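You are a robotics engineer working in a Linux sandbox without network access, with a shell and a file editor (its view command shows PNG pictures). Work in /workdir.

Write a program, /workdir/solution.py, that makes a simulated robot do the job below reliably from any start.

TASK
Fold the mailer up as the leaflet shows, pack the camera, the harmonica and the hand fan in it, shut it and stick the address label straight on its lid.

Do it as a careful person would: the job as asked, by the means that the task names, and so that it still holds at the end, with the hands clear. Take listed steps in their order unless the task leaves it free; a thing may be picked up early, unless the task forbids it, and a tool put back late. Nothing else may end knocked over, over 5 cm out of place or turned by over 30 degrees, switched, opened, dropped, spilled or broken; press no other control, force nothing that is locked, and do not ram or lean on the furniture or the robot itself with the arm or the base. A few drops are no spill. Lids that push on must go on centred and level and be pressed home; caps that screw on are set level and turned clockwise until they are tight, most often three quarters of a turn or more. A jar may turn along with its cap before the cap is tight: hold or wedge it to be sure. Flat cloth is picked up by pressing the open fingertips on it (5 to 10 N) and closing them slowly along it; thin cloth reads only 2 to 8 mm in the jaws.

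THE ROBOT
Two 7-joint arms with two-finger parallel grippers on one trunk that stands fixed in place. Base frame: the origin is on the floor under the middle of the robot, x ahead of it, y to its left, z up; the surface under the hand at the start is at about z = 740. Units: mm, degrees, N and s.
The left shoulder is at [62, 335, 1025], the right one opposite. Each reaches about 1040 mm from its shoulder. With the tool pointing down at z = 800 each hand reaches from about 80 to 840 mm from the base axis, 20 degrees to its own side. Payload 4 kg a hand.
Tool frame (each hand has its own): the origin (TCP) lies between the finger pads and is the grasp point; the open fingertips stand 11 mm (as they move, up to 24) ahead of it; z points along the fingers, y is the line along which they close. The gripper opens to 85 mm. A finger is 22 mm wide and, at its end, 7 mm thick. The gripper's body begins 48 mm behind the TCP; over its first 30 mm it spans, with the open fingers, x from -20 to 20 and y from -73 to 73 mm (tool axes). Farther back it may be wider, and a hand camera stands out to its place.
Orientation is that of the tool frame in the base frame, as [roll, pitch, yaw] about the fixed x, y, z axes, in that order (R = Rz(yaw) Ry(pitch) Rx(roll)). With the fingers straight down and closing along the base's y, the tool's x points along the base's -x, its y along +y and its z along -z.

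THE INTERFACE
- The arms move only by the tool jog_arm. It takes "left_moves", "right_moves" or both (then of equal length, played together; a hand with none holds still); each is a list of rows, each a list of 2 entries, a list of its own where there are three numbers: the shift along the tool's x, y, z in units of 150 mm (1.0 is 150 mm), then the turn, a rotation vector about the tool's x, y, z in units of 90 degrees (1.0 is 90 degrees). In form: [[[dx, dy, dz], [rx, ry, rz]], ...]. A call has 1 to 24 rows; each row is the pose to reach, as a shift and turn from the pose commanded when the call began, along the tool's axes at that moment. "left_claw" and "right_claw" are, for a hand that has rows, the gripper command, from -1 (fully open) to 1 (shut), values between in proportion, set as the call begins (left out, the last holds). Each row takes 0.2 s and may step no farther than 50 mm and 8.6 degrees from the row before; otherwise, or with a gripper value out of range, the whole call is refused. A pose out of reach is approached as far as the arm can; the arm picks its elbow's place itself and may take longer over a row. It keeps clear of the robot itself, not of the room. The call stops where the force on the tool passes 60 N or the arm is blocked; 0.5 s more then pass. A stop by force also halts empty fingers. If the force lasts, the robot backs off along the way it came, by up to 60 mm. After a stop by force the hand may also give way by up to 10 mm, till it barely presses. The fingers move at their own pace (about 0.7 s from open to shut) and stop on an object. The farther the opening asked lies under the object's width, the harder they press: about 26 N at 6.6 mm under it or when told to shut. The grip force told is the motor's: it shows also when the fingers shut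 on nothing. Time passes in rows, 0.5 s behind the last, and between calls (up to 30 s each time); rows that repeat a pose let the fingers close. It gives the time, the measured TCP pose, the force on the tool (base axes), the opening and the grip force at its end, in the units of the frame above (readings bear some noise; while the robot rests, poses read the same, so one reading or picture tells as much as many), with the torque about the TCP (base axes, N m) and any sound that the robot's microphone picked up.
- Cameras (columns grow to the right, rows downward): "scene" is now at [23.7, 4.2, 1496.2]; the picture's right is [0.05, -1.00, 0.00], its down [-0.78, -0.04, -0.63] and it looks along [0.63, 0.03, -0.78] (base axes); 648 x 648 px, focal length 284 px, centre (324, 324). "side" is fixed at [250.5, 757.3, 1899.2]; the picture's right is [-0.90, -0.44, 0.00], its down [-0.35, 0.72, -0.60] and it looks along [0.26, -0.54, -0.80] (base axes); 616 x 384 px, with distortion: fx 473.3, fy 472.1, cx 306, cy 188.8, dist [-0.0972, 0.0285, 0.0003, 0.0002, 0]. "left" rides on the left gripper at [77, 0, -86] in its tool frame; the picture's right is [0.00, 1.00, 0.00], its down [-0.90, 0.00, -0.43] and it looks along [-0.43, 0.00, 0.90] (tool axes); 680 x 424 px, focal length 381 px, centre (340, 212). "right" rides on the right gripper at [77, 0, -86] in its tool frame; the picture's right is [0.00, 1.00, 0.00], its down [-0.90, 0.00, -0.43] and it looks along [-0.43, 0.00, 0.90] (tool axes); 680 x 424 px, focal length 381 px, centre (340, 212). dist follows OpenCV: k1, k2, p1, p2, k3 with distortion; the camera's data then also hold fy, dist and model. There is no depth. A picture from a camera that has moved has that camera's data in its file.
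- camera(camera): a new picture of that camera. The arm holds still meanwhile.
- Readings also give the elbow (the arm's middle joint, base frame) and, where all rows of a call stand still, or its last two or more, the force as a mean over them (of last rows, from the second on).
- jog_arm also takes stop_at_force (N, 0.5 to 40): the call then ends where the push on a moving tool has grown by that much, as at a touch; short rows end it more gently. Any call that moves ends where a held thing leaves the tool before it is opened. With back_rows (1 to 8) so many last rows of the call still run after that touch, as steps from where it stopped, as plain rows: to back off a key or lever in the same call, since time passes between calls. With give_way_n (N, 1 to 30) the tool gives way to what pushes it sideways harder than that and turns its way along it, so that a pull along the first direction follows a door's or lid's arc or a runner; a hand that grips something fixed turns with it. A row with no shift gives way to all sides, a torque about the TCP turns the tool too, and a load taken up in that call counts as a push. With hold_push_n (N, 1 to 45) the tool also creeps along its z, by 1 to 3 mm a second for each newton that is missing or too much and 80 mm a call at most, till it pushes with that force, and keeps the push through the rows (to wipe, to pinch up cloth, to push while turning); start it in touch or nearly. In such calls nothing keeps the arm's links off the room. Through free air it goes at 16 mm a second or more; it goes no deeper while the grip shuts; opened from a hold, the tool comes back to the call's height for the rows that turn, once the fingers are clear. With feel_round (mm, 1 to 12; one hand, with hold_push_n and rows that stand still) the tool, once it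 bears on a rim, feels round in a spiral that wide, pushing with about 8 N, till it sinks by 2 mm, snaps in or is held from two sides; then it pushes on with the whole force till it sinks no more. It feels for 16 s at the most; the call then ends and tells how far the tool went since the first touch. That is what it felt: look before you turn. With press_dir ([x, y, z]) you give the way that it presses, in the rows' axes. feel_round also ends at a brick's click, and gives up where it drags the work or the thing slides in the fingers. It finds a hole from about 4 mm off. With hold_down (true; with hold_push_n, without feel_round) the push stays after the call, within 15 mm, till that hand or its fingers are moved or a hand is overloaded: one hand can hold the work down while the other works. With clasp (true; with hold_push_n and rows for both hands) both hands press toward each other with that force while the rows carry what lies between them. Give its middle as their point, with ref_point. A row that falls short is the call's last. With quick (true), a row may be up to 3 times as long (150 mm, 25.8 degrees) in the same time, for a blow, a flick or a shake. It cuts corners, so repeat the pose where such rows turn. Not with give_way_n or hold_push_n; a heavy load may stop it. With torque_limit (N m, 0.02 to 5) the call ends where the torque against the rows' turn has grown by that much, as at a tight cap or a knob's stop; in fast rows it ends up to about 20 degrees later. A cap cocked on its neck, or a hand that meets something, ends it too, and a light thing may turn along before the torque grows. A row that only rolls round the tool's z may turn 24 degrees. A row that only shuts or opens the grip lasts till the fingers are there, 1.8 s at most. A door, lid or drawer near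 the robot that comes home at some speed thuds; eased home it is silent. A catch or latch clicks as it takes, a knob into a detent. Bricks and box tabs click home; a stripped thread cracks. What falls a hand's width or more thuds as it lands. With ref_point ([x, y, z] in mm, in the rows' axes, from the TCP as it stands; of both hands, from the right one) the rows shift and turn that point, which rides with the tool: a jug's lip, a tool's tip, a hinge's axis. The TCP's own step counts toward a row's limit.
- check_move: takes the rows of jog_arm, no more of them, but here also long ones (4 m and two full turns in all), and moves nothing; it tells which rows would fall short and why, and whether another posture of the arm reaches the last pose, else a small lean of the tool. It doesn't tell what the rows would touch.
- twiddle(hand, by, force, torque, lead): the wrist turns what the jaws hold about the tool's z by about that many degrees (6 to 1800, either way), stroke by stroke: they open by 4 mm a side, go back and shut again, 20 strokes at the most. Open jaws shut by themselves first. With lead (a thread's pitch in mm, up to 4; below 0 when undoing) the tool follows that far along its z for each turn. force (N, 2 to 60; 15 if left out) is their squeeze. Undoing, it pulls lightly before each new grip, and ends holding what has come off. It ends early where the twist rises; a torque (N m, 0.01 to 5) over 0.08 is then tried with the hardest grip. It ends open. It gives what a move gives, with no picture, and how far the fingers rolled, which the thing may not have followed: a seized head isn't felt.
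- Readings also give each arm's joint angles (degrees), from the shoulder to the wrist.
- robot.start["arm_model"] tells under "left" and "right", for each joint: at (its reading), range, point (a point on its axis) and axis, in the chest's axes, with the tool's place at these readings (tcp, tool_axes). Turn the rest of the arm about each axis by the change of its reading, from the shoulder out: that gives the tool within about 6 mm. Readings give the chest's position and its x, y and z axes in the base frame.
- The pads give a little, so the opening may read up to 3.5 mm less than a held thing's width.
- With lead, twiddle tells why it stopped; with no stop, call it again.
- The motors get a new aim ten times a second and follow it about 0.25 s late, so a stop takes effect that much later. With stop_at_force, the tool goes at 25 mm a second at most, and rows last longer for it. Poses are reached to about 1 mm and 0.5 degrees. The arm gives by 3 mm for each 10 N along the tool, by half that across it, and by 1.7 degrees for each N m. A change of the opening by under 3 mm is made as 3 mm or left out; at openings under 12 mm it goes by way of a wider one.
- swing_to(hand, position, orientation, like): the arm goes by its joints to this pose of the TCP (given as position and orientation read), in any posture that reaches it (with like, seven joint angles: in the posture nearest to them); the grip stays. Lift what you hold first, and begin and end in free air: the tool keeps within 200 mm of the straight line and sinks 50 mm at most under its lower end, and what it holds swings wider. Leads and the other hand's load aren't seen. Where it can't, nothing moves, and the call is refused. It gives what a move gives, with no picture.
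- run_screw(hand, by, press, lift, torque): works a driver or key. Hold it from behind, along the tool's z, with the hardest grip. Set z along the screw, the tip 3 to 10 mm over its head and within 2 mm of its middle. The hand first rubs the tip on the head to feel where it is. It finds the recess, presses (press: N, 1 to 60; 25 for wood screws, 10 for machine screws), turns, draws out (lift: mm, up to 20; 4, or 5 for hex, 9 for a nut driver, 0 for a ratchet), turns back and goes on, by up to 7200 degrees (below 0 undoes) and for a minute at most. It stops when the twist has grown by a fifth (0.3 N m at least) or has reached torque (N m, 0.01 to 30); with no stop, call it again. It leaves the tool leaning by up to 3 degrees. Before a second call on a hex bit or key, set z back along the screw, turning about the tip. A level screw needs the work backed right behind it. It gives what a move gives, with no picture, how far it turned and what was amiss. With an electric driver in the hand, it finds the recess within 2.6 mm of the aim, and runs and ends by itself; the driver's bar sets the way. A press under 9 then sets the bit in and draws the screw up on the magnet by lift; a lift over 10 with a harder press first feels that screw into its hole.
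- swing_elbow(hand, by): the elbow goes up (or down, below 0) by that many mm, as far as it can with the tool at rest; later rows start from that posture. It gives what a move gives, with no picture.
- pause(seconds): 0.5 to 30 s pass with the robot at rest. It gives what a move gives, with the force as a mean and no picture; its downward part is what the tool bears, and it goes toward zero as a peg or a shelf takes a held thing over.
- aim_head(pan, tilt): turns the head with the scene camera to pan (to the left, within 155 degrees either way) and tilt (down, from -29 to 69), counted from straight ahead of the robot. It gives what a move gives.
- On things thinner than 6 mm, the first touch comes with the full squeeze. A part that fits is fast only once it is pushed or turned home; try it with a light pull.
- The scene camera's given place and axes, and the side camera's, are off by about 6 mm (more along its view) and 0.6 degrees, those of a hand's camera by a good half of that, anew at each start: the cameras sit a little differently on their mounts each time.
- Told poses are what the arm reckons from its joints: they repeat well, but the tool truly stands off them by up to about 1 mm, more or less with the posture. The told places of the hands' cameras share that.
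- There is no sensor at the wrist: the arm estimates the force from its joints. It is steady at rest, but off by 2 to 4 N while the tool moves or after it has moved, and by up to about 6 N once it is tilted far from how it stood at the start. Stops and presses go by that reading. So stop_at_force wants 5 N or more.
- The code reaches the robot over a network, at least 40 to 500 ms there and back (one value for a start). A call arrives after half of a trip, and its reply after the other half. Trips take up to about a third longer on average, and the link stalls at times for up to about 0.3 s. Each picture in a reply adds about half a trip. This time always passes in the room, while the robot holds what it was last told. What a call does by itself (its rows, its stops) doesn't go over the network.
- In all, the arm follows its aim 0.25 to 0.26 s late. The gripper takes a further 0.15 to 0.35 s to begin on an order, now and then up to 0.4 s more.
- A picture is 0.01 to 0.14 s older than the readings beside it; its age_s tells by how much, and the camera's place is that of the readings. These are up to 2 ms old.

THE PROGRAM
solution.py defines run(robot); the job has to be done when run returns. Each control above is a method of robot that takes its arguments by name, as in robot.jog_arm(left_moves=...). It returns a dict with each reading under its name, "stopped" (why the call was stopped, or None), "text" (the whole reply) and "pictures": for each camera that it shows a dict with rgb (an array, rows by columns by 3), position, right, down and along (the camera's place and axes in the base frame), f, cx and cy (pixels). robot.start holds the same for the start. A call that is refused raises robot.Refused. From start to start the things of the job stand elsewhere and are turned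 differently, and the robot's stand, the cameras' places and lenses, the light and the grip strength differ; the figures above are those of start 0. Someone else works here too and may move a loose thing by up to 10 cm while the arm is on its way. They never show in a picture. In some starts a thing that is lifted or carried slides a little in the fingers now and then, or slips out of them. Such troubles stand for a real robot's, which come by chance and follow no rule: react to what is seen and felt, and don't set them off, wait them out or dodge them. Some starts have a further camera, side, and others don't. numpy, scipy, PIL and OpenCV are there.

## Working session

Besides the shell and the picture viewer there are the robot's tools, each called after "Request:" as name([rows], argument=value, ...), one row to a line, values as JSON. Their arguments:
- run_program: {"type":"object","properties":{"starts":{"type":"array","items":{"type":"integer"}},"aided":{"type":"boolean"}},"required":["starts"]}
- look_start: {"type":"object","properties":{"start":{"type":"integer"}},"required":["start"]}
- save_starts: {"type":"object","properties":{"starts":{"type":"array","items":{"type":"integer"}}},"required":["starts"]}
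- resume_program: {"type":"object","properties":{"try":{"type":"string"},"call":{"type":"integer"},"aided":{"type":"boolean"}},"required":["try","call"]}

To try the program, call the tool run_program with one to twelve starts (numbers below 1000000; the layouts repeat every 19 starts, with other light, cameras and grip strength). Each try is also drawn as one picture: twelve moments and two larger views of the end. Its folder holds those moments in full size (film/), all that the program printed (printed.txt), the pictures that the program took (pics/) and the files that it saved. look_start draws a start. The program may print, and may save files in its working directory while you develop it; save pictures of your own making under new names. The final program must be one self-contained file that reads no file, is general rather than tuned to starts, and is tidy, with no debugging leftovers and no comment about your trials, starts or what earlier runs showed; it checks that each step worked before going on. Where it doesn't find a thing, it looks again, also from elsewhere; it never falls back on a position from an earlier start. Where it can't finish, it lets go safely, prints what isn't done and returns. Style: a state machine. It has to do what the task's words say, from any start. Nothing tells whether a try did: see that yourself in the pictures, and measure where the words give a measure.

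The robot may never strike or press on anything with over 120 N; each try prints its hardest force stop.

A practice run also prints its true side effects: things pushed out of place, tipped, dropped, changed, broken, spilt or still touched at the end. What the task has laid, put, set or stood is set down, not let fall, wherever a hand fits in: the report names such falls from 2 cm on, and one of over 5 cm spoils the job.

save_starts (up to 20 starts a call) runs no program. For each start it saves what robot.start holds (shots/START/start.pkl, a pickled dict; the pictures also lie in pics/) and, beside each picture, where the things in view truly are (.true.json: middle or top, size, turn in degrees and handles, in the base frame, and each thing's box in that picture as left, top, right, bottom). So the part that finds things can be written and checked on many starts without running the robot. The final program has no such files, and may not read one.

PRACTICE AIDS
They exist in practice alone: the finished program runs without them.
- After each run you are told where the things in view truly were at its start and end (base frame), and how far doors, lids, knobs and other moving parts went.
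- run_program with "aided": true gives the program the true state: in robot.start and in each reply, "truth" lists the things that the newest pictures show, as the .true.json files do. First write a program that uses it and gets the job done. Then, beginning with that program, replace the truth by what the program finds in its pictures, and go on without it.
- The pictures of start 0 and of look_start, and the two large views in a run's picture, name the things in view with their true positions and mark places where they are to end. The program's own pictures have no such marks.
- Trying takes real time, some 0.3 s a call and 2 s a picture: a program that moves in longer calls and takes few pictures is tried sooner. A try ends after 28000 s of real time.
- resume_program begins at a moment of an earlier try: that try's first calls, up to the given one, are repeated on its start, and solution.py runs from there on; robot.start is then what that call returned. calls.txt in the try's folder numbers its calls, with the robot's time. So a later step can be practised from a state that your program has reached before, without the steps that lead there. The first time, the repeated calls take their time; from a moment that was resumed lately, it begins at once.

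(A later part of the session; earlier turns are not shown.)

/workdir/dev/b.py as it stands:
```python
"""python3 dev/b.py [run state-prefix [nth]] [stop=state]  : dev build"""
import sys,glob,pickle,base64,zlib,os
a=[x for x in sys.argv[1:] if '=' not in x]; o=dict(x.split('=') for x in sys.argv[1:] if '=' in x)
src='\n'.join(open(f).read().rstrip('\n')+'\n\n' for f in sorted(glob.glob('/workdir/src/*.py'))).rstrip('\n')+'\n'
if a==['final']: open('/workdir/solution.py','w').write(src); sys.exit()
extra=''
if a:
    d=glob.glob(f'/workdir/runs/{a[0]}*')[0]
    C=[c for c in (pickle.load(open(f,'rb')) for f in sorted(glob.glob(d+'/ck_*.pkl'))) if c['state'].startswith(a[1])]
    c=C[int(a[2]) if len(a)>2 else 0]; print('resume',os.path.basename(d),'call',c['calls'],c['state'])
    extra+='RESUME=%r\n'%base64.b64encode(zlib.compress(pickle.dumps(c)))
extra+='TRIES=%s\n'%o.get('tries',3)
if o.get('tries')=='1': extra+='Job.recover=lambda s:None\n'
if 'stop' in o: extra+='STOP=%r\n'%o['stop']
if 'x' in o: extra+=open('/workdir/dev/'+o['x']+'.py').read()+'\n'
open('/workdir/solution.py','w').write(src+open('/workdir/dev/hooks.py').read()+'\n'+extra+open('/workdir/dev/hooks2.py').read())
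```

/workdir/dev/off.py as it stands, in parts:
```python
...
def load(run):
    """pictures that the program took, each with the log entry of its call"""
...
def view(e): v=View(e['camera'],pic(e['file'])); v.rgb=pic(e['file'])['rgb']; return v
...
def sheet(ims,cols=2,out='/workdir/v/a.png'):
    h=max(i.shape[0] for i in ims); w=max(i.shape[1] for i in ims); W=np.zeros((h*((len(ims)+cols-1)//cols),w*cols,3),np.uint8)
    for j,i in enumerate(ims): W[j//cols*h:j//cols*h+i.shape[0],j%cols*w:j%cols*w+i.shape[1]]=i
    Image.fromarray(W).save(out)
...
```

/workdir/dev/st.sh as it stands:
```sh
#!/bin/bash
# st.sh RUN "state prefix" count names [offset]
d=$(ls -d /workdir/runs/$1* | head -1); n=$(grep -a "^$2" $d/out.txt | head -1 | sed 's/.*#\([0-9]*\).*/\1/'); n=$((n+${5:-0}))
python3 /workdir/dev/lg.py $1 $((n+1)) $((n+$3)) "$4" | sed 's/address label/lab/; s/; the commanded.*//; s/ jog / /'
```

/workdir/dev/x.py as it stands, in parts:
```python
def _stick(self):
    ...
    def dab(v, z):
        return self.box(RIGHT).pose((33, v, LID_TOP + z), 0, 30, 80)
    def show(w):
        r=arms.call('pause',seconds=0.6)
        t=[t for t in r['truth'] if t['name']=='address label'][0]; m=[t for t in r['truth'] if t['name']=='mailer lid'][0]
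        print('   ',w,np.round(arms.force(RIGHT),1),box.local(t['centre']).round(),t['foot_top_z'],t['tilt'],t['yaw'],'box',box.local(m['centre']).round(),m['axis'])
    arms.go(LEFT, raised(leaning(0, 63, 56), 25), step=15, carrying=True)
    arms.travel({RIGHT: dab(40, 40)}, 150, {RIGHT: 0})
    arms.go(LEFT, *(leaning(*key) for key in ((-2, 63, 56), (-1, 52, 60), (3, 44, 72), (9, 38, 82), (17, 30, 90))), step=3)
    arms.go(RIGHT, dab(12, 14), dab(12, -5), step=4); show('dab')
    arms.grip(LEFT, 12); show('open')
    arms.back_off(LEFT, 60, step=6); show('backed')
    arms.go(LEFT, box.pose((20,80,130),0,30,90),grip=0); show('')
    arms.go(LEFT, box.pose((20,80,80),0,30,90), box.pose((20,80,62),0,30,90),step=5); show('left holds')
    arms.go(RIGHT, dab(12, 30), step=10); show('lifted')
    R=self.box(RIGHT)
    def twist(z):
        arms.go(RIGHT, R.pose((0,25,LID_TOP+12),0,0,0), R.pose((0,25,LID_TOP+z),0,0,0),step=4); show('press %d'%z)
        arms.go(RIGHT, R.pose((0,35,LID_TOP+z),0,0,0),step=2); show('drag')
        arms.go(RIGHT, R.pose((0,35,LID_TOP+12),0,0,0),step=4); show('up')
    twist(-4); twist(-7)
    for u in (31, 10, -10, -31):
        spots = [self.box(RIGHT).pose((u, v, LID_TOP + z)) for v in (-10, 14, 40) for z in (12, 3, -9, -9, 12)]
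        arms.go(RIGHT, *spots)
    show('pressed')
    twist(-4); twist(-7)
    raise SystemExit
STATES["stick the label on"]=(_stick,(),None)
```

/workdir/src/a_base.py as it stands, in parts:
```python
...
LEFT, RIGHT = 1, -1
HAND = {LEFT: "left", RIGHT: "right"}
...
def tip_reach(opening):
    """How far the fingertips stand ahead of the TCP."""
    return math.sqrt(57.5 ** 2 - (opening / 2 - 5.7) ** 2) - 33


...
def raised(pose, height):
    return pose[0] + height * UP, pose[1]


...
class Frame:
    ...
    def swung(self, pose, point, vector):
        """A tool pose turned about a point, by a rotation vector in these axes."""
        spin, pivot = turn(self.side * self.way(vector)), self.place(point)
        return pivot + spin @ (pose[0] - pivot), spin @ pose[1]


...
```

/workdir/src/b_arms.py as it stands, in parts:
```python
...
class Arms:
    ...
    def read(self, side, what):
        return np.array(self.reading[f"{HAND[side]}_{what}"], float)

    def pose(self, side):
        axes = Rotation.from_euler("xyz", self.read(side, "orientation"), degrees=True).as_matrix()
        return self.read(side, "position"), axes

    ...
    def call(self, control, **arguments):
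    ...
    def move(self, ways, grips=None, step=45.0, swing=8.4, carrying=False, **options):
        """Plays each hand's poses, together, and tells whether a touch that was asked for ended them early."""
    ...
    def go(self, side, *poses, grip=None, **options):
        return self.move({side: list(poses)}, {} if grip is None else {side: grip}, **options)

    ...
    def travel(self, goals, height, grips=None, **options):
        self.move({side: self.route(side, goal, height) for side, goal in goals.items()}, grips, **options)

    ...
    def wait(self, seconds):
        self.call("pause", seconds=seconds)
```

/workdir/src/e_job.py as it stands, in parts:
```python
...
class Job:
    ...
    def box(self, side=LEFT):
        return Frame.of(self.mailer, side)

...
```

Request:
resume_program(try="075_start8", call=394, aided=true)

```text
start 8: the program ran to its end; ended at 829 s after 45 calls; force stops 0; side effects: return box lid is still touched; picture: runs/080_start8/film.png
truly, at the start (base frame, mm): mailer middle [397.0, -11.0, 741.0], turned -65.0 degrees; camera middle [352.0, -453.0, 750.0], turned -124.0 degrees; mailer inside top [401.0, -9.0, 743.0], turned -65.0 degrees; harmonica middle [587.0, -250.0, 749.0], turned -118.0 degrees; hand fan middle [596.0, -421.0, 748.0], turned 126.0 degrees; address label middle [353.0, 381.0, 815.0], turned -118.0 degrees; mailer lid middle [574.0, 73.0, 741.0], turned to -0.0 degrees (shut 90.0, open 0.0); mailer back wall middle [486.0, 31.0, 741.0], turned to -0.0 degrees (shut 90.0, open 0.0); mailer left lid wing middle [524.0, 179.0, 741.0], turned to 0.0 degrees (shut 90.0, open 0.0); mailer tuck flap middle [658.0, 113.0, 741.0], turned to -0.0 degrees (shut 90.0, open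 0.0); mailer left back ear middle [430.0, 147.0, 741.0], turned to 0.0 degrees (shut 90.0, open 0.0); mailer right lid wing middle [625.0, -34.0, 741.0], turned to 0.0 degrees (shut 90.0, open 0.0); mailer right back ear middle [540.0, -86.0, 741.0], turned to 0.0 degrees (shut 90.0, open 0.0); mailer left outer wall middle [338.0, 113.0, 741.0], turned to 0.0 degrees (shut 90.0, open 0.0); mailer left wall top middle [321.0, 148.0, 741.0], turned to 0.0 degrees (shut 90.0, open 0.0); mailer right outer wall middle [456.0, -136.0, 741.0], turned to 0.0 degrees (shut 90.0, open 0.0)
truly, at the end (base frame, mm): address label middle [464.0, 12.0, 810.0], turned -90.0 degrees; mailer left wall top middle [463.0, 110.0, 811.0], turned to 89.6 degrees (shut 90.0, open 0.0); mailer lid middle [464.0, 9.0, 808.0], turned to 91.5 degrees (shut 90.0, open 0.0); mailer left inner wall middle [463.0, 106.0, 777.0], turned to 89.8 degrees (shut 90.0, open 0.0); mailer left outer wall middle [463.0, 113.0, 776.0], turned to 89.6 degrees (shut 90.0, open 0.0); mailer right wall top middle [464.0, -91.0, 811.0], turned to 90.2 degrees (shut 90.0, open 0.0); mailer right lid wing middle [465.0, -80.0, 782.0], turned to 94.9 degrees (shut 90.0, open 0.0); mailer right inner wall middle [464.0, -87.0, 776.0], turned to 89.2 degrees (shut 90.0, open 0.0); mailer tuck flap middle [402.0, 9.0, 775.0], turned to 88.1 degrees (shut 90.0, open 0.0); mailer right outer wall middle [464.0, -94.0, 776.0], turned to 89.6 degrees (shut 90.0, open 0.0); mailer front wall middle [399.0, 9.0, 776.0], turned to 89.5 degrees (shut 90.0, open 0.0); mailer back wall middle [527.0, 10.0, 776.0], turned to 90.6 degrees (shut 90.0, open 0.0); mailer right front ear middle [428.0, -91.0, 775.0], turned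 to 89.6 degrees (shut 90.0, open 0.0); label feeder middle [387.0, 363.0, 777.0], turned -118.0 degrees; leaflet middle [845.0, 57.0, 873.0], turned -83.0 degrees
truly, parts that move: mailer lid turns from 90 (shut) to 0 (open) degrees: -0 at the start, -0 to 91.5 on the way, 91.5 at the end; mailer back wall turns from 90 (shut) to 0 (open) degrees: -0 at the start, -0 to 91.1 on the way, 90.6 at the end; mailer left lid wing turns from 90 (shut) to 0 (open) degrees: 0 at the start, 0 to 0 on the way, 0 at the end; mailer tuck flap turns from 90 (shut) to 0 (open) degrees: -0 at the start, -0 to 90.8 on the way, 88.1 at the end; mailer left back ear turns from 90 (shut) to 0 (open) degrees: 0 at the start, 0 to 0 on the way, 0 at the end; mailer right lid wing turns from 90 (shut) to 0 (open) degrees: 0 at the start, 0 to 95 on the way, 94.9 at the end; mailer right back ear turns from 90 (shut) to 0 (open) degrees: 0 at the start, 0 to 0 on the way, 0 at the end; mailer left outer wall turns from 90 (shut) to 0 (open) degrees: 0 at the start, 0 to 89.6 on the way, 89.6 at the end
    drag [-0.3  5.   8.9] [ 2.  2. 70.] [808.0, 812.0] 2 -90.0 box [ 2. -1. 68.] [0.0, -1.0, 0.0]
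    up [-0.4  0.8  0.5] [ 2.  2. 70.] [808.0, 812.0] 2 -90.0 box [ 2. -1. 68.] [0.0, -1.0, 0.0]
FAILS []
```

```bash
cd /workdir; cat runs/080_start8/out.txt
```

```text
stick the label on #394 t743
    dab [-3.7 -0.7 12.3] [ 2.  2. 90.] [810.0, 850.0] 19 -89.0 box [ 1. -0. 68.] [0.01, -1.0, 0.0]
    open [-2.  1. 12.] [ 2.  2. 90.] [810.0, 851.0] 20 -89.0 box [ 1. -0. 68.] [0.01, -1.0, 0.0]
    backed [-1.5  1.2 11.9] [ 1.  3. 73.] [809.0, 817.0] 0 -90.0 box [ 1. -0. 68.] [0.01, -1.0, 0.0]
     [-1.6  1.2 12. ] [ 1.  3. 70.] [808.0, 812.0] 2 -90.0 box [ 1. -0. 68.] [0.01, -1.0, 0.0]
    left holds [-0.8  1.4 11.6] [ 1.  3. 70.] [808.0, 812.0] 2 -90.0 box [ 1. -0. 68.] [0.01, -1.0, 0.0]
    lifted [-0.8  1.8 -0.7] [ 1.  3. 70.] [808.0, 812.0] 2 -90.0 box [ 1. -0. 68.] [0.01, -1.0, 0.0]
    press -4 [-1.8 -0.5  6.2] [ 1.  2. 70.] [808.0, 812.0] 2 -90.0 box [ 2. -0. 68.] [0.01, -1.0, 0.0]
    drag [0.  3.  5.8] [ 1.  2. 70.] [808.0, 812.0] 2 -90.0 box [ 2. -0. 68.] [0.01, -1.0, 0.0]
    up [-1.3  0.8  1.1] [ 1.  2. 70.] [808.0, 812.0] 2 -90.0 box [ 2. -0. 68.] [0.01, -1.0, 0.0]
    press -7 [-2.7 -1.2 12.2] [ 1.  2. 70.] [808.0, 812.0] 2 -90.0 box [ 2. -0. 68.] [0.01, -1.0, 0.0]
    drag [-0.3  4.4 11. ] [ 1.  2. 70.] [808.0, 812.0] 2 -90.0 box [ 2. -0. 68.] [0.01, -1.0, 0.0]
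    up [-2.4  1.1  3. ] [ 1.  2. 70.] [808.0, 812.0] 2 -90.0 box [ 2. -0. 68.] [0.01, -1.0, 0.0]
    pressed [-0.7 -0.2  0.1] [ 1.  2. 70.] [808.0, 812.0] 2 -90.0 box [ 2. -0. 68.] [0.01, -1.0, 0.0]
    press -4 [-1.3 -1.3  7.8] [ 1.  2. 70.] [808.0, 812.0] 2 -90.0 box [ 2. -0. 68.] [0.01, -1.0, 0.0]
    drag [-1.1  3.   4.3] [ 1.  2. 70.] [808.0, 812.0] 2 -90.0 box [ 2. -0. 68.] [0.01, -1.0, 0.0]
    up [-0.1  1.5  0.8] [ 2.  2. 70.] [808.0, 812.0] 2 -90.0 box [ 2. -1. 68.] [0.01, -1.0, 0.0]
    press -7 [-2.7 -2.1 13. ] [ 2.  2. 70.] [808.0, 812.0] 2 -90.0 box [ 2. -1. 68.] [0.01, -1.0, 0.0]
    drag [-0.3  5.   8.9] [ 2.  2. 70.] [808.0, 812.0] 2 -90.0 box [ 2. -1. 68.] [0.0, -1.0, 0.0]
    up [-0.4  0.8  0.5] [ 2.  2. 70.] [808.0, 812.0] 2 -90.0 box [ 2. -1. 68.] [0.0, -1.0, 0.0]
```

```bash
cd /workdir; python3 - <<'E'
s=open('dev/x.py').read()
i=s.index("    arms.go(LEFT, box.pose((20,80,130)")
j=s.index("    raise SystemExit")
s=s[:i]+'''    arms.go(RIGHT, dab(12, 30), step=10); show('lifted')
    def tilt():
        P=lambda s,v: self.box(s).pose((0,v,42),90,78,90,(0,0,tip_reach(60)))
        arms.travel({s:P(s,150) for s in HAND},150,{s:60 for s in HAND})
        arms.move({s:[P(s,112),P(s,99)] for s in HAND},step=4); show('clasp')
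        def T(s,a,h): return raised(box.swung(P(s,99),(0,0,42),(0,a,0)),h)
        arms.move({s:[T(s,0,70)] for s in HAND},step=10); show('up')
        for a in (-30,-60,-85):
            arms.move({s:[T(s,a+15,70),T(s,a,70)] for s in HAND},swing=5); arms.wait(1); show('tilt %d'%a)
        arms.call('camera',camera='scene')
    tilt()
'''+s[j:]
s=s.replace("m=[t for t in r['truth'] if t['name']=='mailer lid'][0]","m=([t for t in r['truth'] if t['name']=='mailer lid']+[{'centre':[0,0,0],'axis':0}])[0]")
open('dev/x.py','w').write(s)
E
python3 dev/b.py 075_start8 "stick the" tries=1 x=x
```

```text
resume 075_start8 call 394 stick the label on
```

Request:
resume_program(try="075_start8", call=394, aided=true)

```text
start 8: the program ran to its end; ended at 772 s after 14 calls; force stops 1, the hardest at 60 N; side effects: return label feed is still touched; picture: runs/081_start8/film.png
truly, at the start (base frame, mm): mailer middle [397.0, -11.0, 741.0], turned -65.0 degrees; camera middle [352.0, -453.0, 750.0], turned -124.0 degrees; mailer inside top [401.0, -9.0, 743.0], turned -65.0 degrees; harmonica middle [587.0, -250.0, 749.0], turned -118.0 degrees; hand fan middle [596.0, -421.0, 748.0], turned 126.0 degrees; address label middle [353.0, 381.0, 815.0], turned -118.0 degrees; mailer lid middle [574.0, 73.0, 741.0], turned to -0.0 degrees (shut 90.0, open 0.0); mailer back wall middle [486.0, 31.0, 741.0], turned to -0.0 degrees (shut 90.0, open 0.0); mailer left lid wing middle [524.0, 179.0, 741.0], turned to 0.0 degrees (shut 90.0, open 0.0); mailer tuck flap middle [658.0, 113.0, 741.0], turned to -0.0 degrees (shut 90.0, open 0.0); mailer left back ear middle [430.0, 147.0, 741.0], turned to 0.0 degrees (shut 90.0, open 0.0); mailer right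 lid wing middle [625.0, -34.0, 741.0], turned to 0.0 degrees (shut 90.0, open 0.0); mailer right back ear middle [540.0, -86.0, 741.0], turned to 0.0 degrees (shut 90.0, open 0.0); mailer left outer wall middle [338.0, 113.0, 741.0], turned to 0.0 degrees (shut 90.0, open 0.0); mailer left wall top middle [321.0, 148.0, 741.0], turned to 0.0 degrees (shut 90.0, open 0.0); mailer right outer wall middle [456.0, -136.0, 741.0], turned to 0.0 degrees (shut 90.0, open 0.0)
truly, at the end (base frame, mm): mailer middle [463.0, 10.0, 741.0], turned -90.0 degrees; address label middle [462.0, 14.0, 810.0], turned -89.0 degrees; mailer right outer wall middle [463.0, -93.0, 776.0], turned to 89.6 degrees (shut 90.0, open 0.0); mailer left outer wall middle [462.0, 114.0, 776.0], turned to 89.6 degrees (shut 90.0, open 0.0); mailer right inner wall middle [463.0, -86.0, 776.0], turned to 89.2 degrees (shut 90.0, open 0.0); mailer right wall top middle [463.0, -90.0, 811.0], turned to 90.2 degrees (shut 90.0, open 0.0); mailer left wall top middle [462.0, 110.0, 811.0], turned to 89.6 degrees (shut 90.0, open 0.0); mailer right lid wing middle [464.0, -80.0, 782.0], turned to 95.0 degrees (shut 90.0, open 0.0); mailer left inner wall middle [462.0, 107.0, 777.0], turned to 89.8 degrees (shut 90.0, open 0.0); mailer lid middle [463.0, 10.0, 808.0], turned to 91.5 degrees (shut 90.0, open 0.0); mailer tuck flap middle [401.0, 10.0, 775.0], turned to 88.1 degrees (shut 90.0, open 0.0); mailer front wall middle [398.0, 10.0, 776.0], turned to 89.4 degrees (shut 90.0, open 0.0); mailer back wall middle [526.0, 11.0, 776.0], turned to 90.6 degrees (shut 90.0, open 0.0); label feeder middle [387.0, 363.0, 777.0], turned -118.0 degrees; leaflet middle [845.0, 57.0, 873.0], turned -83.0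 degrees
truly, parts that move: mailer lid turns from 90 (shut) to 0 (open) degrees: -0 at the start, -0 to 91.5 on the way, 91.5 at the end; mailer back wall turns from 90 (shut) to 0 (open) degrees: -0 at the start, -0 to 91.1 on the way, 90.6 at the end; mailer left lid wing turns from 90 (shut) to 0 (open) degrees: 0 at the start, 0 to 0 on the way, 0 at the end; mailer tuck flap turns from 90 (shut) to 0 (open) degrees: -0 at the start, -0 to 90.8 on the way, 88.1 at the end; mailer left back ear turns from 90 (shut) to 0 (open) degrees: 0 at the start, 0 to 0 on the way, 0 at the end; mailer right lid wing turns from 90 (shut) to 0 (open) degrees: 0 at the start, 0 to 95 on the way, 95 at the end; mailer right back ear turns from 90 (shut) to 0 (open) degrees: 0 at the start, 0 to 0 on the way, 0 at the end; mailer left outer wall turns from 90 (shut) to 0 (open) degrees: 0 at the start, 0 to 89.6 on the way, 89.6 at the end
  TROUBLE #408 stopped in row 3 (left hand): the force on the tool passed its limit at 60 N (the readings are from after the stop); the commanded pose is now the measured one
Stopped because stopped in row 3 (left hand): the force on the tool passed its limit at 60 N (the readings are from after the stop
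FAILS ['stick the label on: stopped in row 3 (left hand): the force on the tool passed its limit a']
```

```bash
cd /workdir; cat runs/081_start8/out.txt
```

```text
stick the label on #394 t743
    dab [-1.9  0.2 12.7] [ 1.  2. 91.] [811.0, 851.0] 15 -89.0 box [ 1. -0. 68.] [0.01, -1.0, 0.0]
    open [-1.3  0.5 12.5] [ 2.  2. 91.] [810.0, 851.0] 20 -89.0 box [ 1. -0. 68.] [0.01, -1.0, 0.0]
    backed [-0.3  0.5 12.1] [ 3.  3. 83.] [810.0, 835.0] 23 -91.0 box [ 1. -0. 68.] [0.01, -1.0, 0.0]
    lifted [-1.2  2.2 -0.8] [-0.  4. 70.] [808.0, 812.0] 2 -89.0 box [ 1. -0. 68.] [0.01, -1.0, 0.0]
  TROUBLE #408 stopped in row 3 (left hand): the force on the tool passed its limit at 60 N (the readings are from after the stop); the commanded pose is now the measured one
Stopped because stopped in row 3 (left hand): the force on the tool passed its limit at 60 N (the readings are from after the stop); the commanded pose is now the measured one. Not done: stick the label on, find the things, make room, raise the front wall, raise the back wall, set the front wall upright, fold the right ears in, fold the left ears in, raise the left wall, raise the right wall, lock the left wall, lock the right wall, press the walls home, pack the camera, pack the harmonica, pack the hand fan, fold the right wing, fold the left wing, fold the tuck flap, shut the lid, peel the label.
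```

```bash
cd /workdir; sed -i 's/90,78,90/90,55,90/; s/,70)\]/,110)]/g; s/a+15,70/a-15,110/; s/(-30,-60,-85)/(30,60,85)/' dev/x.py; grep -n "110\|55" dev/x.py; python3 dev/b.py 075_start8 "stick the" tries=1 x=x
```

```text
21:        P=lambda s,v: self.box(s).pose((0,v,42),90,55,90,(0,0,tip_reach(60)))
25:        arms.move({s:[T(s,0,110)] for s in HAND},step=10); show('up')
27:            arms.move({s:[T(s,a-15,110),T(s,a,110)] for s in HAND},swing=5); arms.wait(1); show('tilt %d'%a)
resume 075_start8 call 394 stick the label on
```

Request:
resume_program(try="075_start8", call=394, aided=true)

```text
start 8: the program ran to its end; ended at 793 s after 27 calls; force stops 0; side effects: return box right side is still touched; return box left side is still touched; picture: runs/082_start8/film.png
truly, at the start (base frame, mm): mailer middle [397.0, -11.0, 741.0], turned -65.0 degrees; camera middle [352.0, -453.0, 750.0], turned -124.0 degrees; mailer inside top [401.0, -9.0, 743.0], turned -65.0 degrees; harmonica middle [587.0, -250.0, 749.0], turned -118.0 degrees; hand fan middle [596.0, -421.0, 748.0], turned 126.0 degrees; address label middle [353.0, 381.0, 815.0], turned -118.0 degrees; mailer lid middle [574.0, 73.0, 741.0], turned to -0.0 degrees (shut 90.0, open 0.0); mailer back wall middle [486.0, 31.0, 741.0], turned to -0.0 degrees (shut 90.0, open 0.0); mailer left lid wing middle [524.0, 179.0, 741.0], turned to 0.0 degrees (shut 90.0, open 0.0); mailer tuck flap middle [658.0, 113.0, 741.0], turned to -0.0 degrees (shut 90.0, open 0.0); mailer left back ear middle [430.0, 147.0, 741.0], turned to 0.0 degrees (shut 90.0, open 0.0); mailer right lid wing middle [625.0, -34.0, 741.0], turned to 0.0 degrees (shut 90.0, open 0.0);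 mailer right back ear middle [540.0, -86.0, 741.0], turned to 0.0 degrees (shut 90.0, open 0.0); mailer left outer wall middle [338.0, 113.0, 741.0], turned to 0.0 degrees (shut 90.0, open 0.0); mailer left wall top middle [321.0, 148.0, 741.0], turned to 0.0 degrees (shut 90.0, open 0.0); mailer right outer wall middle [456.0, -136.0, 741.0], turned to 0.0 degrees (shut 90.0, open 0.0)
truly, at the end (base frame, mm): mailer middle [425.0, 10.0, 885.0], turned -89.0 degrees; mailer inside top [427.0, 10.0, 881.0], turned -89.0 degrees; address label middle [495.0, 14.0, 890.0], turned -89.0 degrees; mailer right outer wall middle [461.0, -92.0, 887.0], turned to 90.4 degrees (shut 90.0, open 0.0); mailer left outer wall middle [459.0, 114.0, 888.0], turned to 90.4 degrees (shut 90.0, open 0.0); mailer left wall top middle [493.0, 111.0, 891.0], turned to 89.5 degrees (shut 90.0, open 0.0); mailer right wall top middle [495.0, -88.0, 890.0], turned to 90.2 degrees (shut 90.0, open 0.0); mailer right inner wall middle [461.0, -85.0, 887.0], turned to 89.2 degrees (shut 90.0, open 0.0); mailer right lid wing middle [467.0, -79.0, 886.0], turned to 94.9 degrees (shut 90.0, open 0.0); mailer lid middle [492.0, 11.0, 889.0], turned to 91.5 degrees (shut 90.0, open 0.0); mailer tuck flap middle [454.0, 10.0, 948.0], turned to 88.1 degrees (shut 90.0, open 0.0); mailer front wall middle [454.0, 10.0, 952.0], turned to 89.4 degrees (shut 90.0, open 0.0); mailer back wall middle [465.0, 11.0, 824.0], turned to 90.5 degrees (shut 90.0, open 0.0); label feeder middle [387.0, 363.0, 777.0], turned -118.0 degrees; leaflet middle [845.0, 57.0, 873.0], turned -83.0 degrees
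truly, parts that move: mailer lid turns from 90 (shut) to 0 (open) degrees: -0 at the start, -0 to 91.5 on the way, 91.5 at the end; mailer back wall turns from 90 (shut) to 0 (open) degrees: -0 at the start, -0 to 91.1 on the way, 90.5 at the end; mailer left lid wing turns from 90 (shut) to 0 (open) degrees: 0 at the start, 0 to 0 on the way, 0 at the end; mailer tuck flap turns from 90 (shut) to 0 (open) degrees: -0 at the start, -0 to 90.8 on the way, 88.1 at the end; mailer left back ear turns from 90 (shut) to 0 (open) degrees: 0 at the start, 0 to 0 on the way, 0 at the end; mailer right lid wing turns from 90 (shut) to 0 (open) degrees: 0 at the start, 0 to 95 on the way, 94.9 at the end; mailer right back ear turns from 90 (shut) to 0 (open) degrees: 0 at the start, 0 to 0 on the way, 0 at the end; mailer left outer wall turns from 90 (shut) to 0 (open) degrees: 0 at the start, 0 to 90.4 on the way, 90.4 at the end
    tilt 60 [ -0.7 -16.8  -0.2] [ 30.   3. 162.] [864.0, 941.0] 60 -89.0 box [ 28.   0. 161.] [0.02, -1.0, -0.01]
    tilt 85 [  1.1 -16.8  -0.5] [ 33.   3. 150.] [845.0, 935.0] 85 -89.0 box [ 30.   0. 149.] [0.01, -1.0, -0.01]
FAILS []
```

```bash
cd /workdir; cut -c1-200 runs/082_start8/out.txt
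```

```text
stick the label on #394 t743
    dab [-2.2 -1.1 13.9] [ 2.  2. 90.] [810.0, 850.0] 17 -89.0 box [ 1. -0. 68.] [0.01, -1.0, 0.0]
    open [-1.5 -0.7 13.9] [ 3.  2. 90.] [810.0, 851.0] 20 -89.0 box [ 1. -0. 68.] [0.01, -1.0, 0.0]
    backed [-1.7 -0.2 13.9] [ 1.  3. 74.] [810.0, 818.0] 7 -90.0 box [ 1. -0. 68.] [0.01, -1.0, 0.0]
    lifted [ 0.6  1.9 -0.9] [ 1.  3. 70.] [809.0, 812.0] 0 -90.0 box [ 1. -0. 68.] [0.01, -1.0, 0.0]
    clasp [ -1.  -18.2   0.9] [ 4.  4. 71.] [809.0, 812.0] 0 -90.0 box [ 4.  1. 68.] [0.01, -1.0, 0.0]
    up [ -1.1 -17.2  -3.6] [  5.   3. 180.] [918.0, 921.0] 0 -90.0 box [  5.   1. 177.] [0.01, -1.0, 0.0]
    tilt 30 [ -0.6 -16.3  -1.8] [ 19.   3. 174.] [892.0, 936.0] 30 -90.0 box [ 19.   0. 172.] [0.01, -1.0, 0.0]
    tilt 60 [ -0.7 -16.8  -0.2] [ 30.   3. 162.] [864.0, 941.0] 60 -89.0 box [ 28.   0. 161.] [0.02, -1.0, -0.01]
    tilt 85 [  1.1 -16.8  -0.5] [ 33.   3. 150.] [845.0, 935.0] 85 -89.0 box [ 30.   0. 149.] [0.01, -1.0, -0.01]
```

```bash
cd /workdir; cat > dev/t_in.py <<'E'
exec(open('/workdir/dev/off.py').read())
ims=[]
for run in ('075_start8','075_start0','075_start11'):
    cams,L=load(run)
    n=int([l for l in open(f'runs/{run}/out.txt') if l.startswith('fold the right wing')][0].split('#')[1].split()[0])
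    for e in [e for e in cams if e['n']<=n][-2:]:
        v=view(e); ims+=[v.rgb[40:380,140:560], np.dstack([v.card,v.table,v.white])[40:380,140:560]*255]
sheet([i.astype(np.uint8) for i in ims],4)
E
python3 dev/t_in.py
```

```text
(no output)
```

View /workdir/v/a.png

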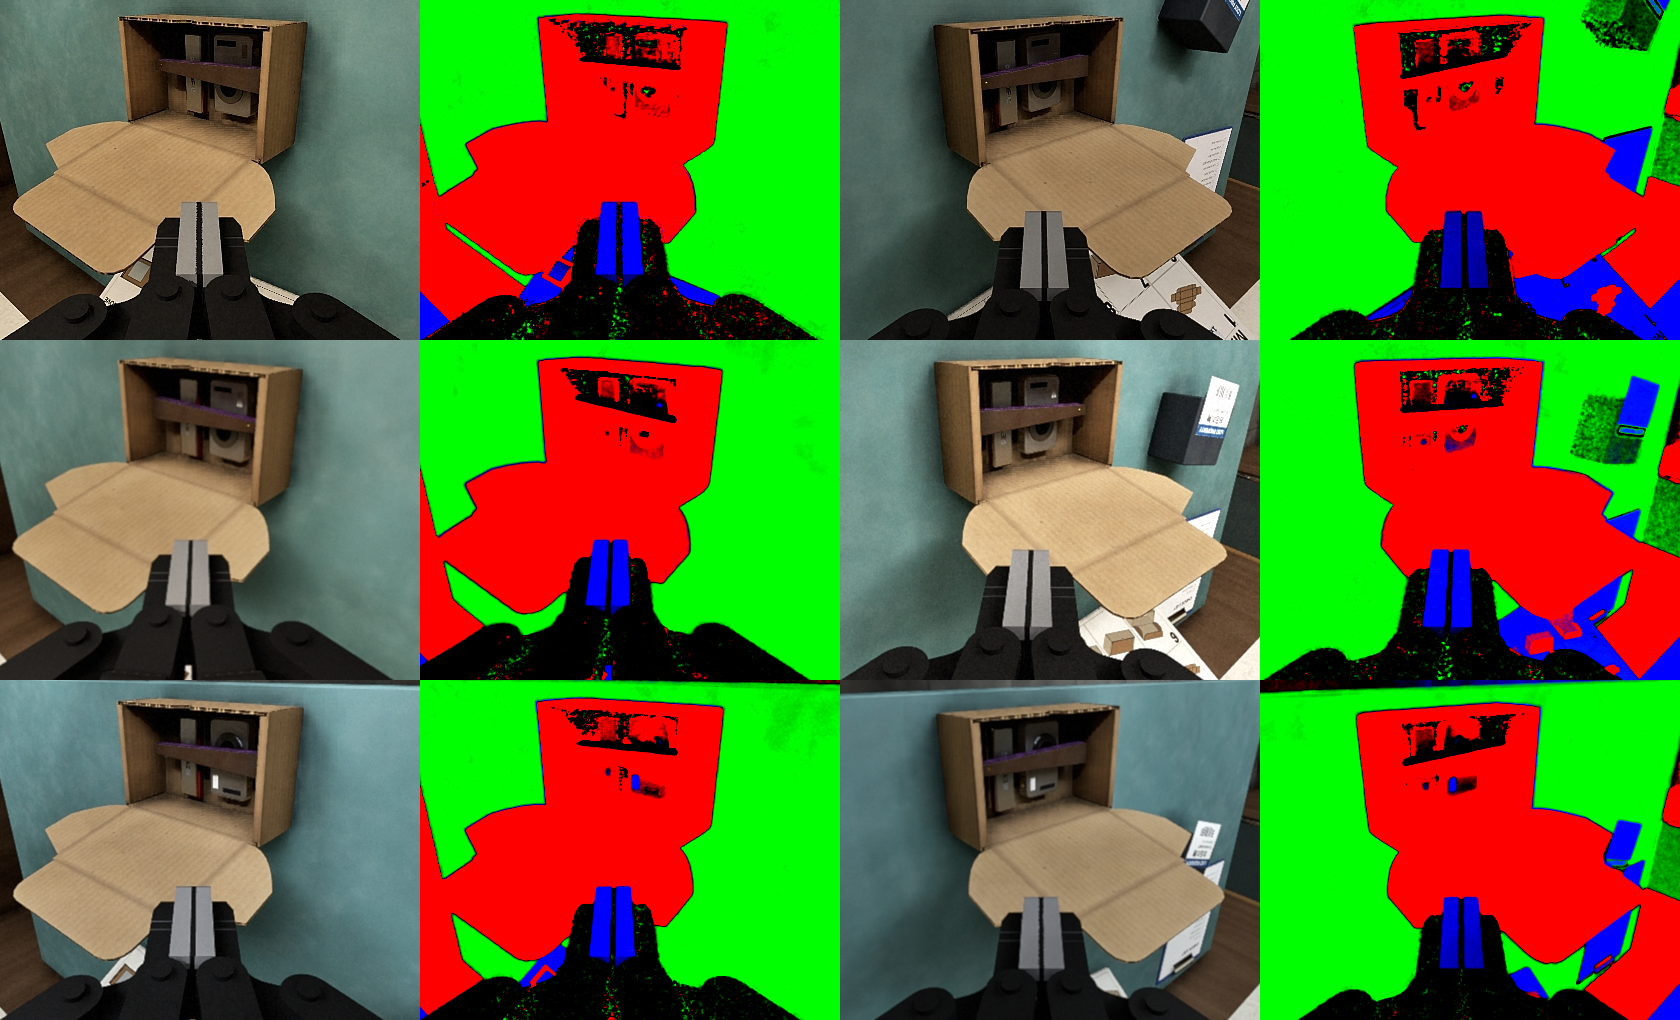

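```bash
cd /workdir; for r in 075_start8 075_start0 075_start11 075_start13 071_start7 071_start2 071_start10 071_start16; do echo $r; bash dev/st.sh $r "raise the front" 9 "front" | cut -c1-150 | tail -n +2; done
```

```text
075_start8
25 L(-118 35 47) w38.1 f(-0 0 -1) M(0 1 1 -0) front=0 
26 R(35 20 5) w0.0 f(-8 -1 35) M(0 1 1 -0) front=0 
27 R(35 20 5) w0.0 f(2 2 33) M(0 1 1 -0) front=-0 
28 L(-119 35 2) w38.9 f(-3 5 9) M(0 1 1 -0) front=-0 
29 L(-111 34 2) w48.3 f(-1 3 1) R(36 20 7) w3.2 f(-0 4 7) M(5 1 1 -1) front=0 stopped in row 10 (right hand): the force on the tool passed its limit a
30 L(-117 35 71) w37.5 f(-1 2 -1) R(36 19 6) w0.0 f(2 3 1) M(4 1 1 -1) front=0 
31 R(35 -28 57) w0.0 f(-1 4 -2) M(4 1 1 -1) front=0 
075_start0
17 M(-2 1 1 -1) front=0 
18 R(32 20 5) w0.0 f(-5 -6 39) M(-2 1 1 -1) front=0 
19 R(32 20 5) w0.0 f(3 1 37) M(-2 1 1 -1) front=0 
20 L(-118 35 -0) w38.5 f(0 -0 8) M(-2 1 1 -1) front=-0 
21 L(-110 36 6) w39.5 f(-13 1 -1) R(34 19 5) w0.0 f(4 0 36) M(1 1 1 -1) front=6 
22 L(-94 36 47) w39.3 f(-10 2 4) M(1 1 1 -1) front=42 
23 L(-118 36 39) w36.9 f(2 0 -0) M(1 1 1 -1) front=16 
075_start11
15 L(35 -20 41) w0.0 f(1 -0 0) M(1 2 1 -0) front=0 
17 M(1 2 1 -0) front=0 
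18 L(34 -20 5) w0.0 f(-0 10 29) M(1 2 1 -0) front=0 
19 L(34 -20 5) w0.0 f(2 -0 25) M(1 2 1 -0) front=0 
20 R(-118 -35 2) w38.1 f(-1 0 9) M(1 2 1 -0) front=-0 
21 R(-109 -36 5) w39.5 f(-12 -0 -1) M(3 1 1 -0) front=3 
22 R(-94 -36 46) w39.2 f(-11 0 2) M(4 2 1 -0) front=38 
075_start13
22 M(-2 1 1 -0) front=0 
23 R(36 20 5) w0.0 f(-6 -5 33) M(-2 1 1 -0) front=0 
24 R(35 20 5) w0.0 f(4 2 29) M(-2 1 1 -0) front=0 
25 L(-118 34 -0) w38.1 f(-0 2 3) M(-2 1 1 -0) front=-0 
26 L(-112 35 5) w39.9 f(-13 1 -3) M(0 1 1 -1) front=5 
27 L(-96 35 47) w39.9 f(-11 1 5) M(0 1 1 -1) front=41 
28 L(-118 35 39) w38.1 f(1 -2 1) M(0 1 1 -1) front=16 
071_start7
17 R(35 21 40) w0.0 f(-1 -0 0) M(0 0 1 -0) front=0 
19 M(0 0 1 -0) front=0 
20 R(35 20 5) w0.0 f(4 -10 29) M(0 0 1 -0) front=0 
21 R(35 20 5) w0.0 f(1 -1 26) M(0 0 1 -0) front=0 
22 L(-118 34 1) w38.8 f(-2 -1 10) M(0 0 1 -0) front=0 
23 L(-110 34 6) w41.6 f(-15 1 -2) M(0 0 1 -0) front=4 
24 L(-95 34 46) w40.8 f(-10 -1 4) M(1 -0 1 -0) front=39 
071_start2
13 R(34 21 40) w0.0 f(1 -0 2) M(-0 -1 1 -0) front=0 
15 M(-0 -1 1 -0) front=0 
16 R(34 21 5) w0.0 f(-3 -4 42) M(-0 -1 1 -0) front=0 
17 R(34 21 5) w0.0 f(2 0 40) M(-0 -1 1 -0) front=0 
18 L(-117 35 0) w38.0 f(-1 2 5) M(-0 -1 1 -0) front=-0 
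19 L(-111 36 5) w40.0 f(-18 2 -3) M(1 -1 1 -0) front=5 
20 L(-94 36 47) w39.3 f(-14 2 2) M(1 -1 1 -0) front=42 
071_start10
15 R(35 20 40) w0.0 f(-0 -0 -0) M(-0 -1 1 -0) front=0 
17 M(-0 -1 1 -0) front=0 
18 R(36 20 5) w0.0 f(-2 -8 33) M(-0 -0 1 -0) front=0 
19 R(36 20 5) w0.0 f(2 -1 30) M(-0 -0 1 -0) front=0 
20 L(-119 34 2) w38.3 f(-0 1 12) M(-0 -0 1 -0) front=0 
21 L(-110 36 6) w40.3 f(-10 -0 -2) R(37 20 5) w0.0 f(1 1 29) M(2 -0 1 -0) front=3 
22 L(-96 36 45) w40.3 f(-11 -1 3) M(2 -0 1 -0) front=37 
071_start16
13 R(35 20 40) w0.0 f(-0 -1 0) M(1 -1 1 0) front=0 
15 M(1 -1 1 0) front=0 
16 R(35 20 5) w0.0 f(-9 -7 27) M(1 -1 1 0) front=0 
17 R(36 20 5) w0.0 f(4 1 22) M(1 -1 1 0) front=0 
18 L(-118 34 2) w37.9 f(-2 2 8) M(1 -1 1 0) front=0 
19 L(-110 34 6) w39.2 f(-11 1 0) M(2 -1 1 -1) front=3 
20 L(-95 34 46) w39.2 f(-11 1 4) M(2 -1 1 -1) front=37 
```

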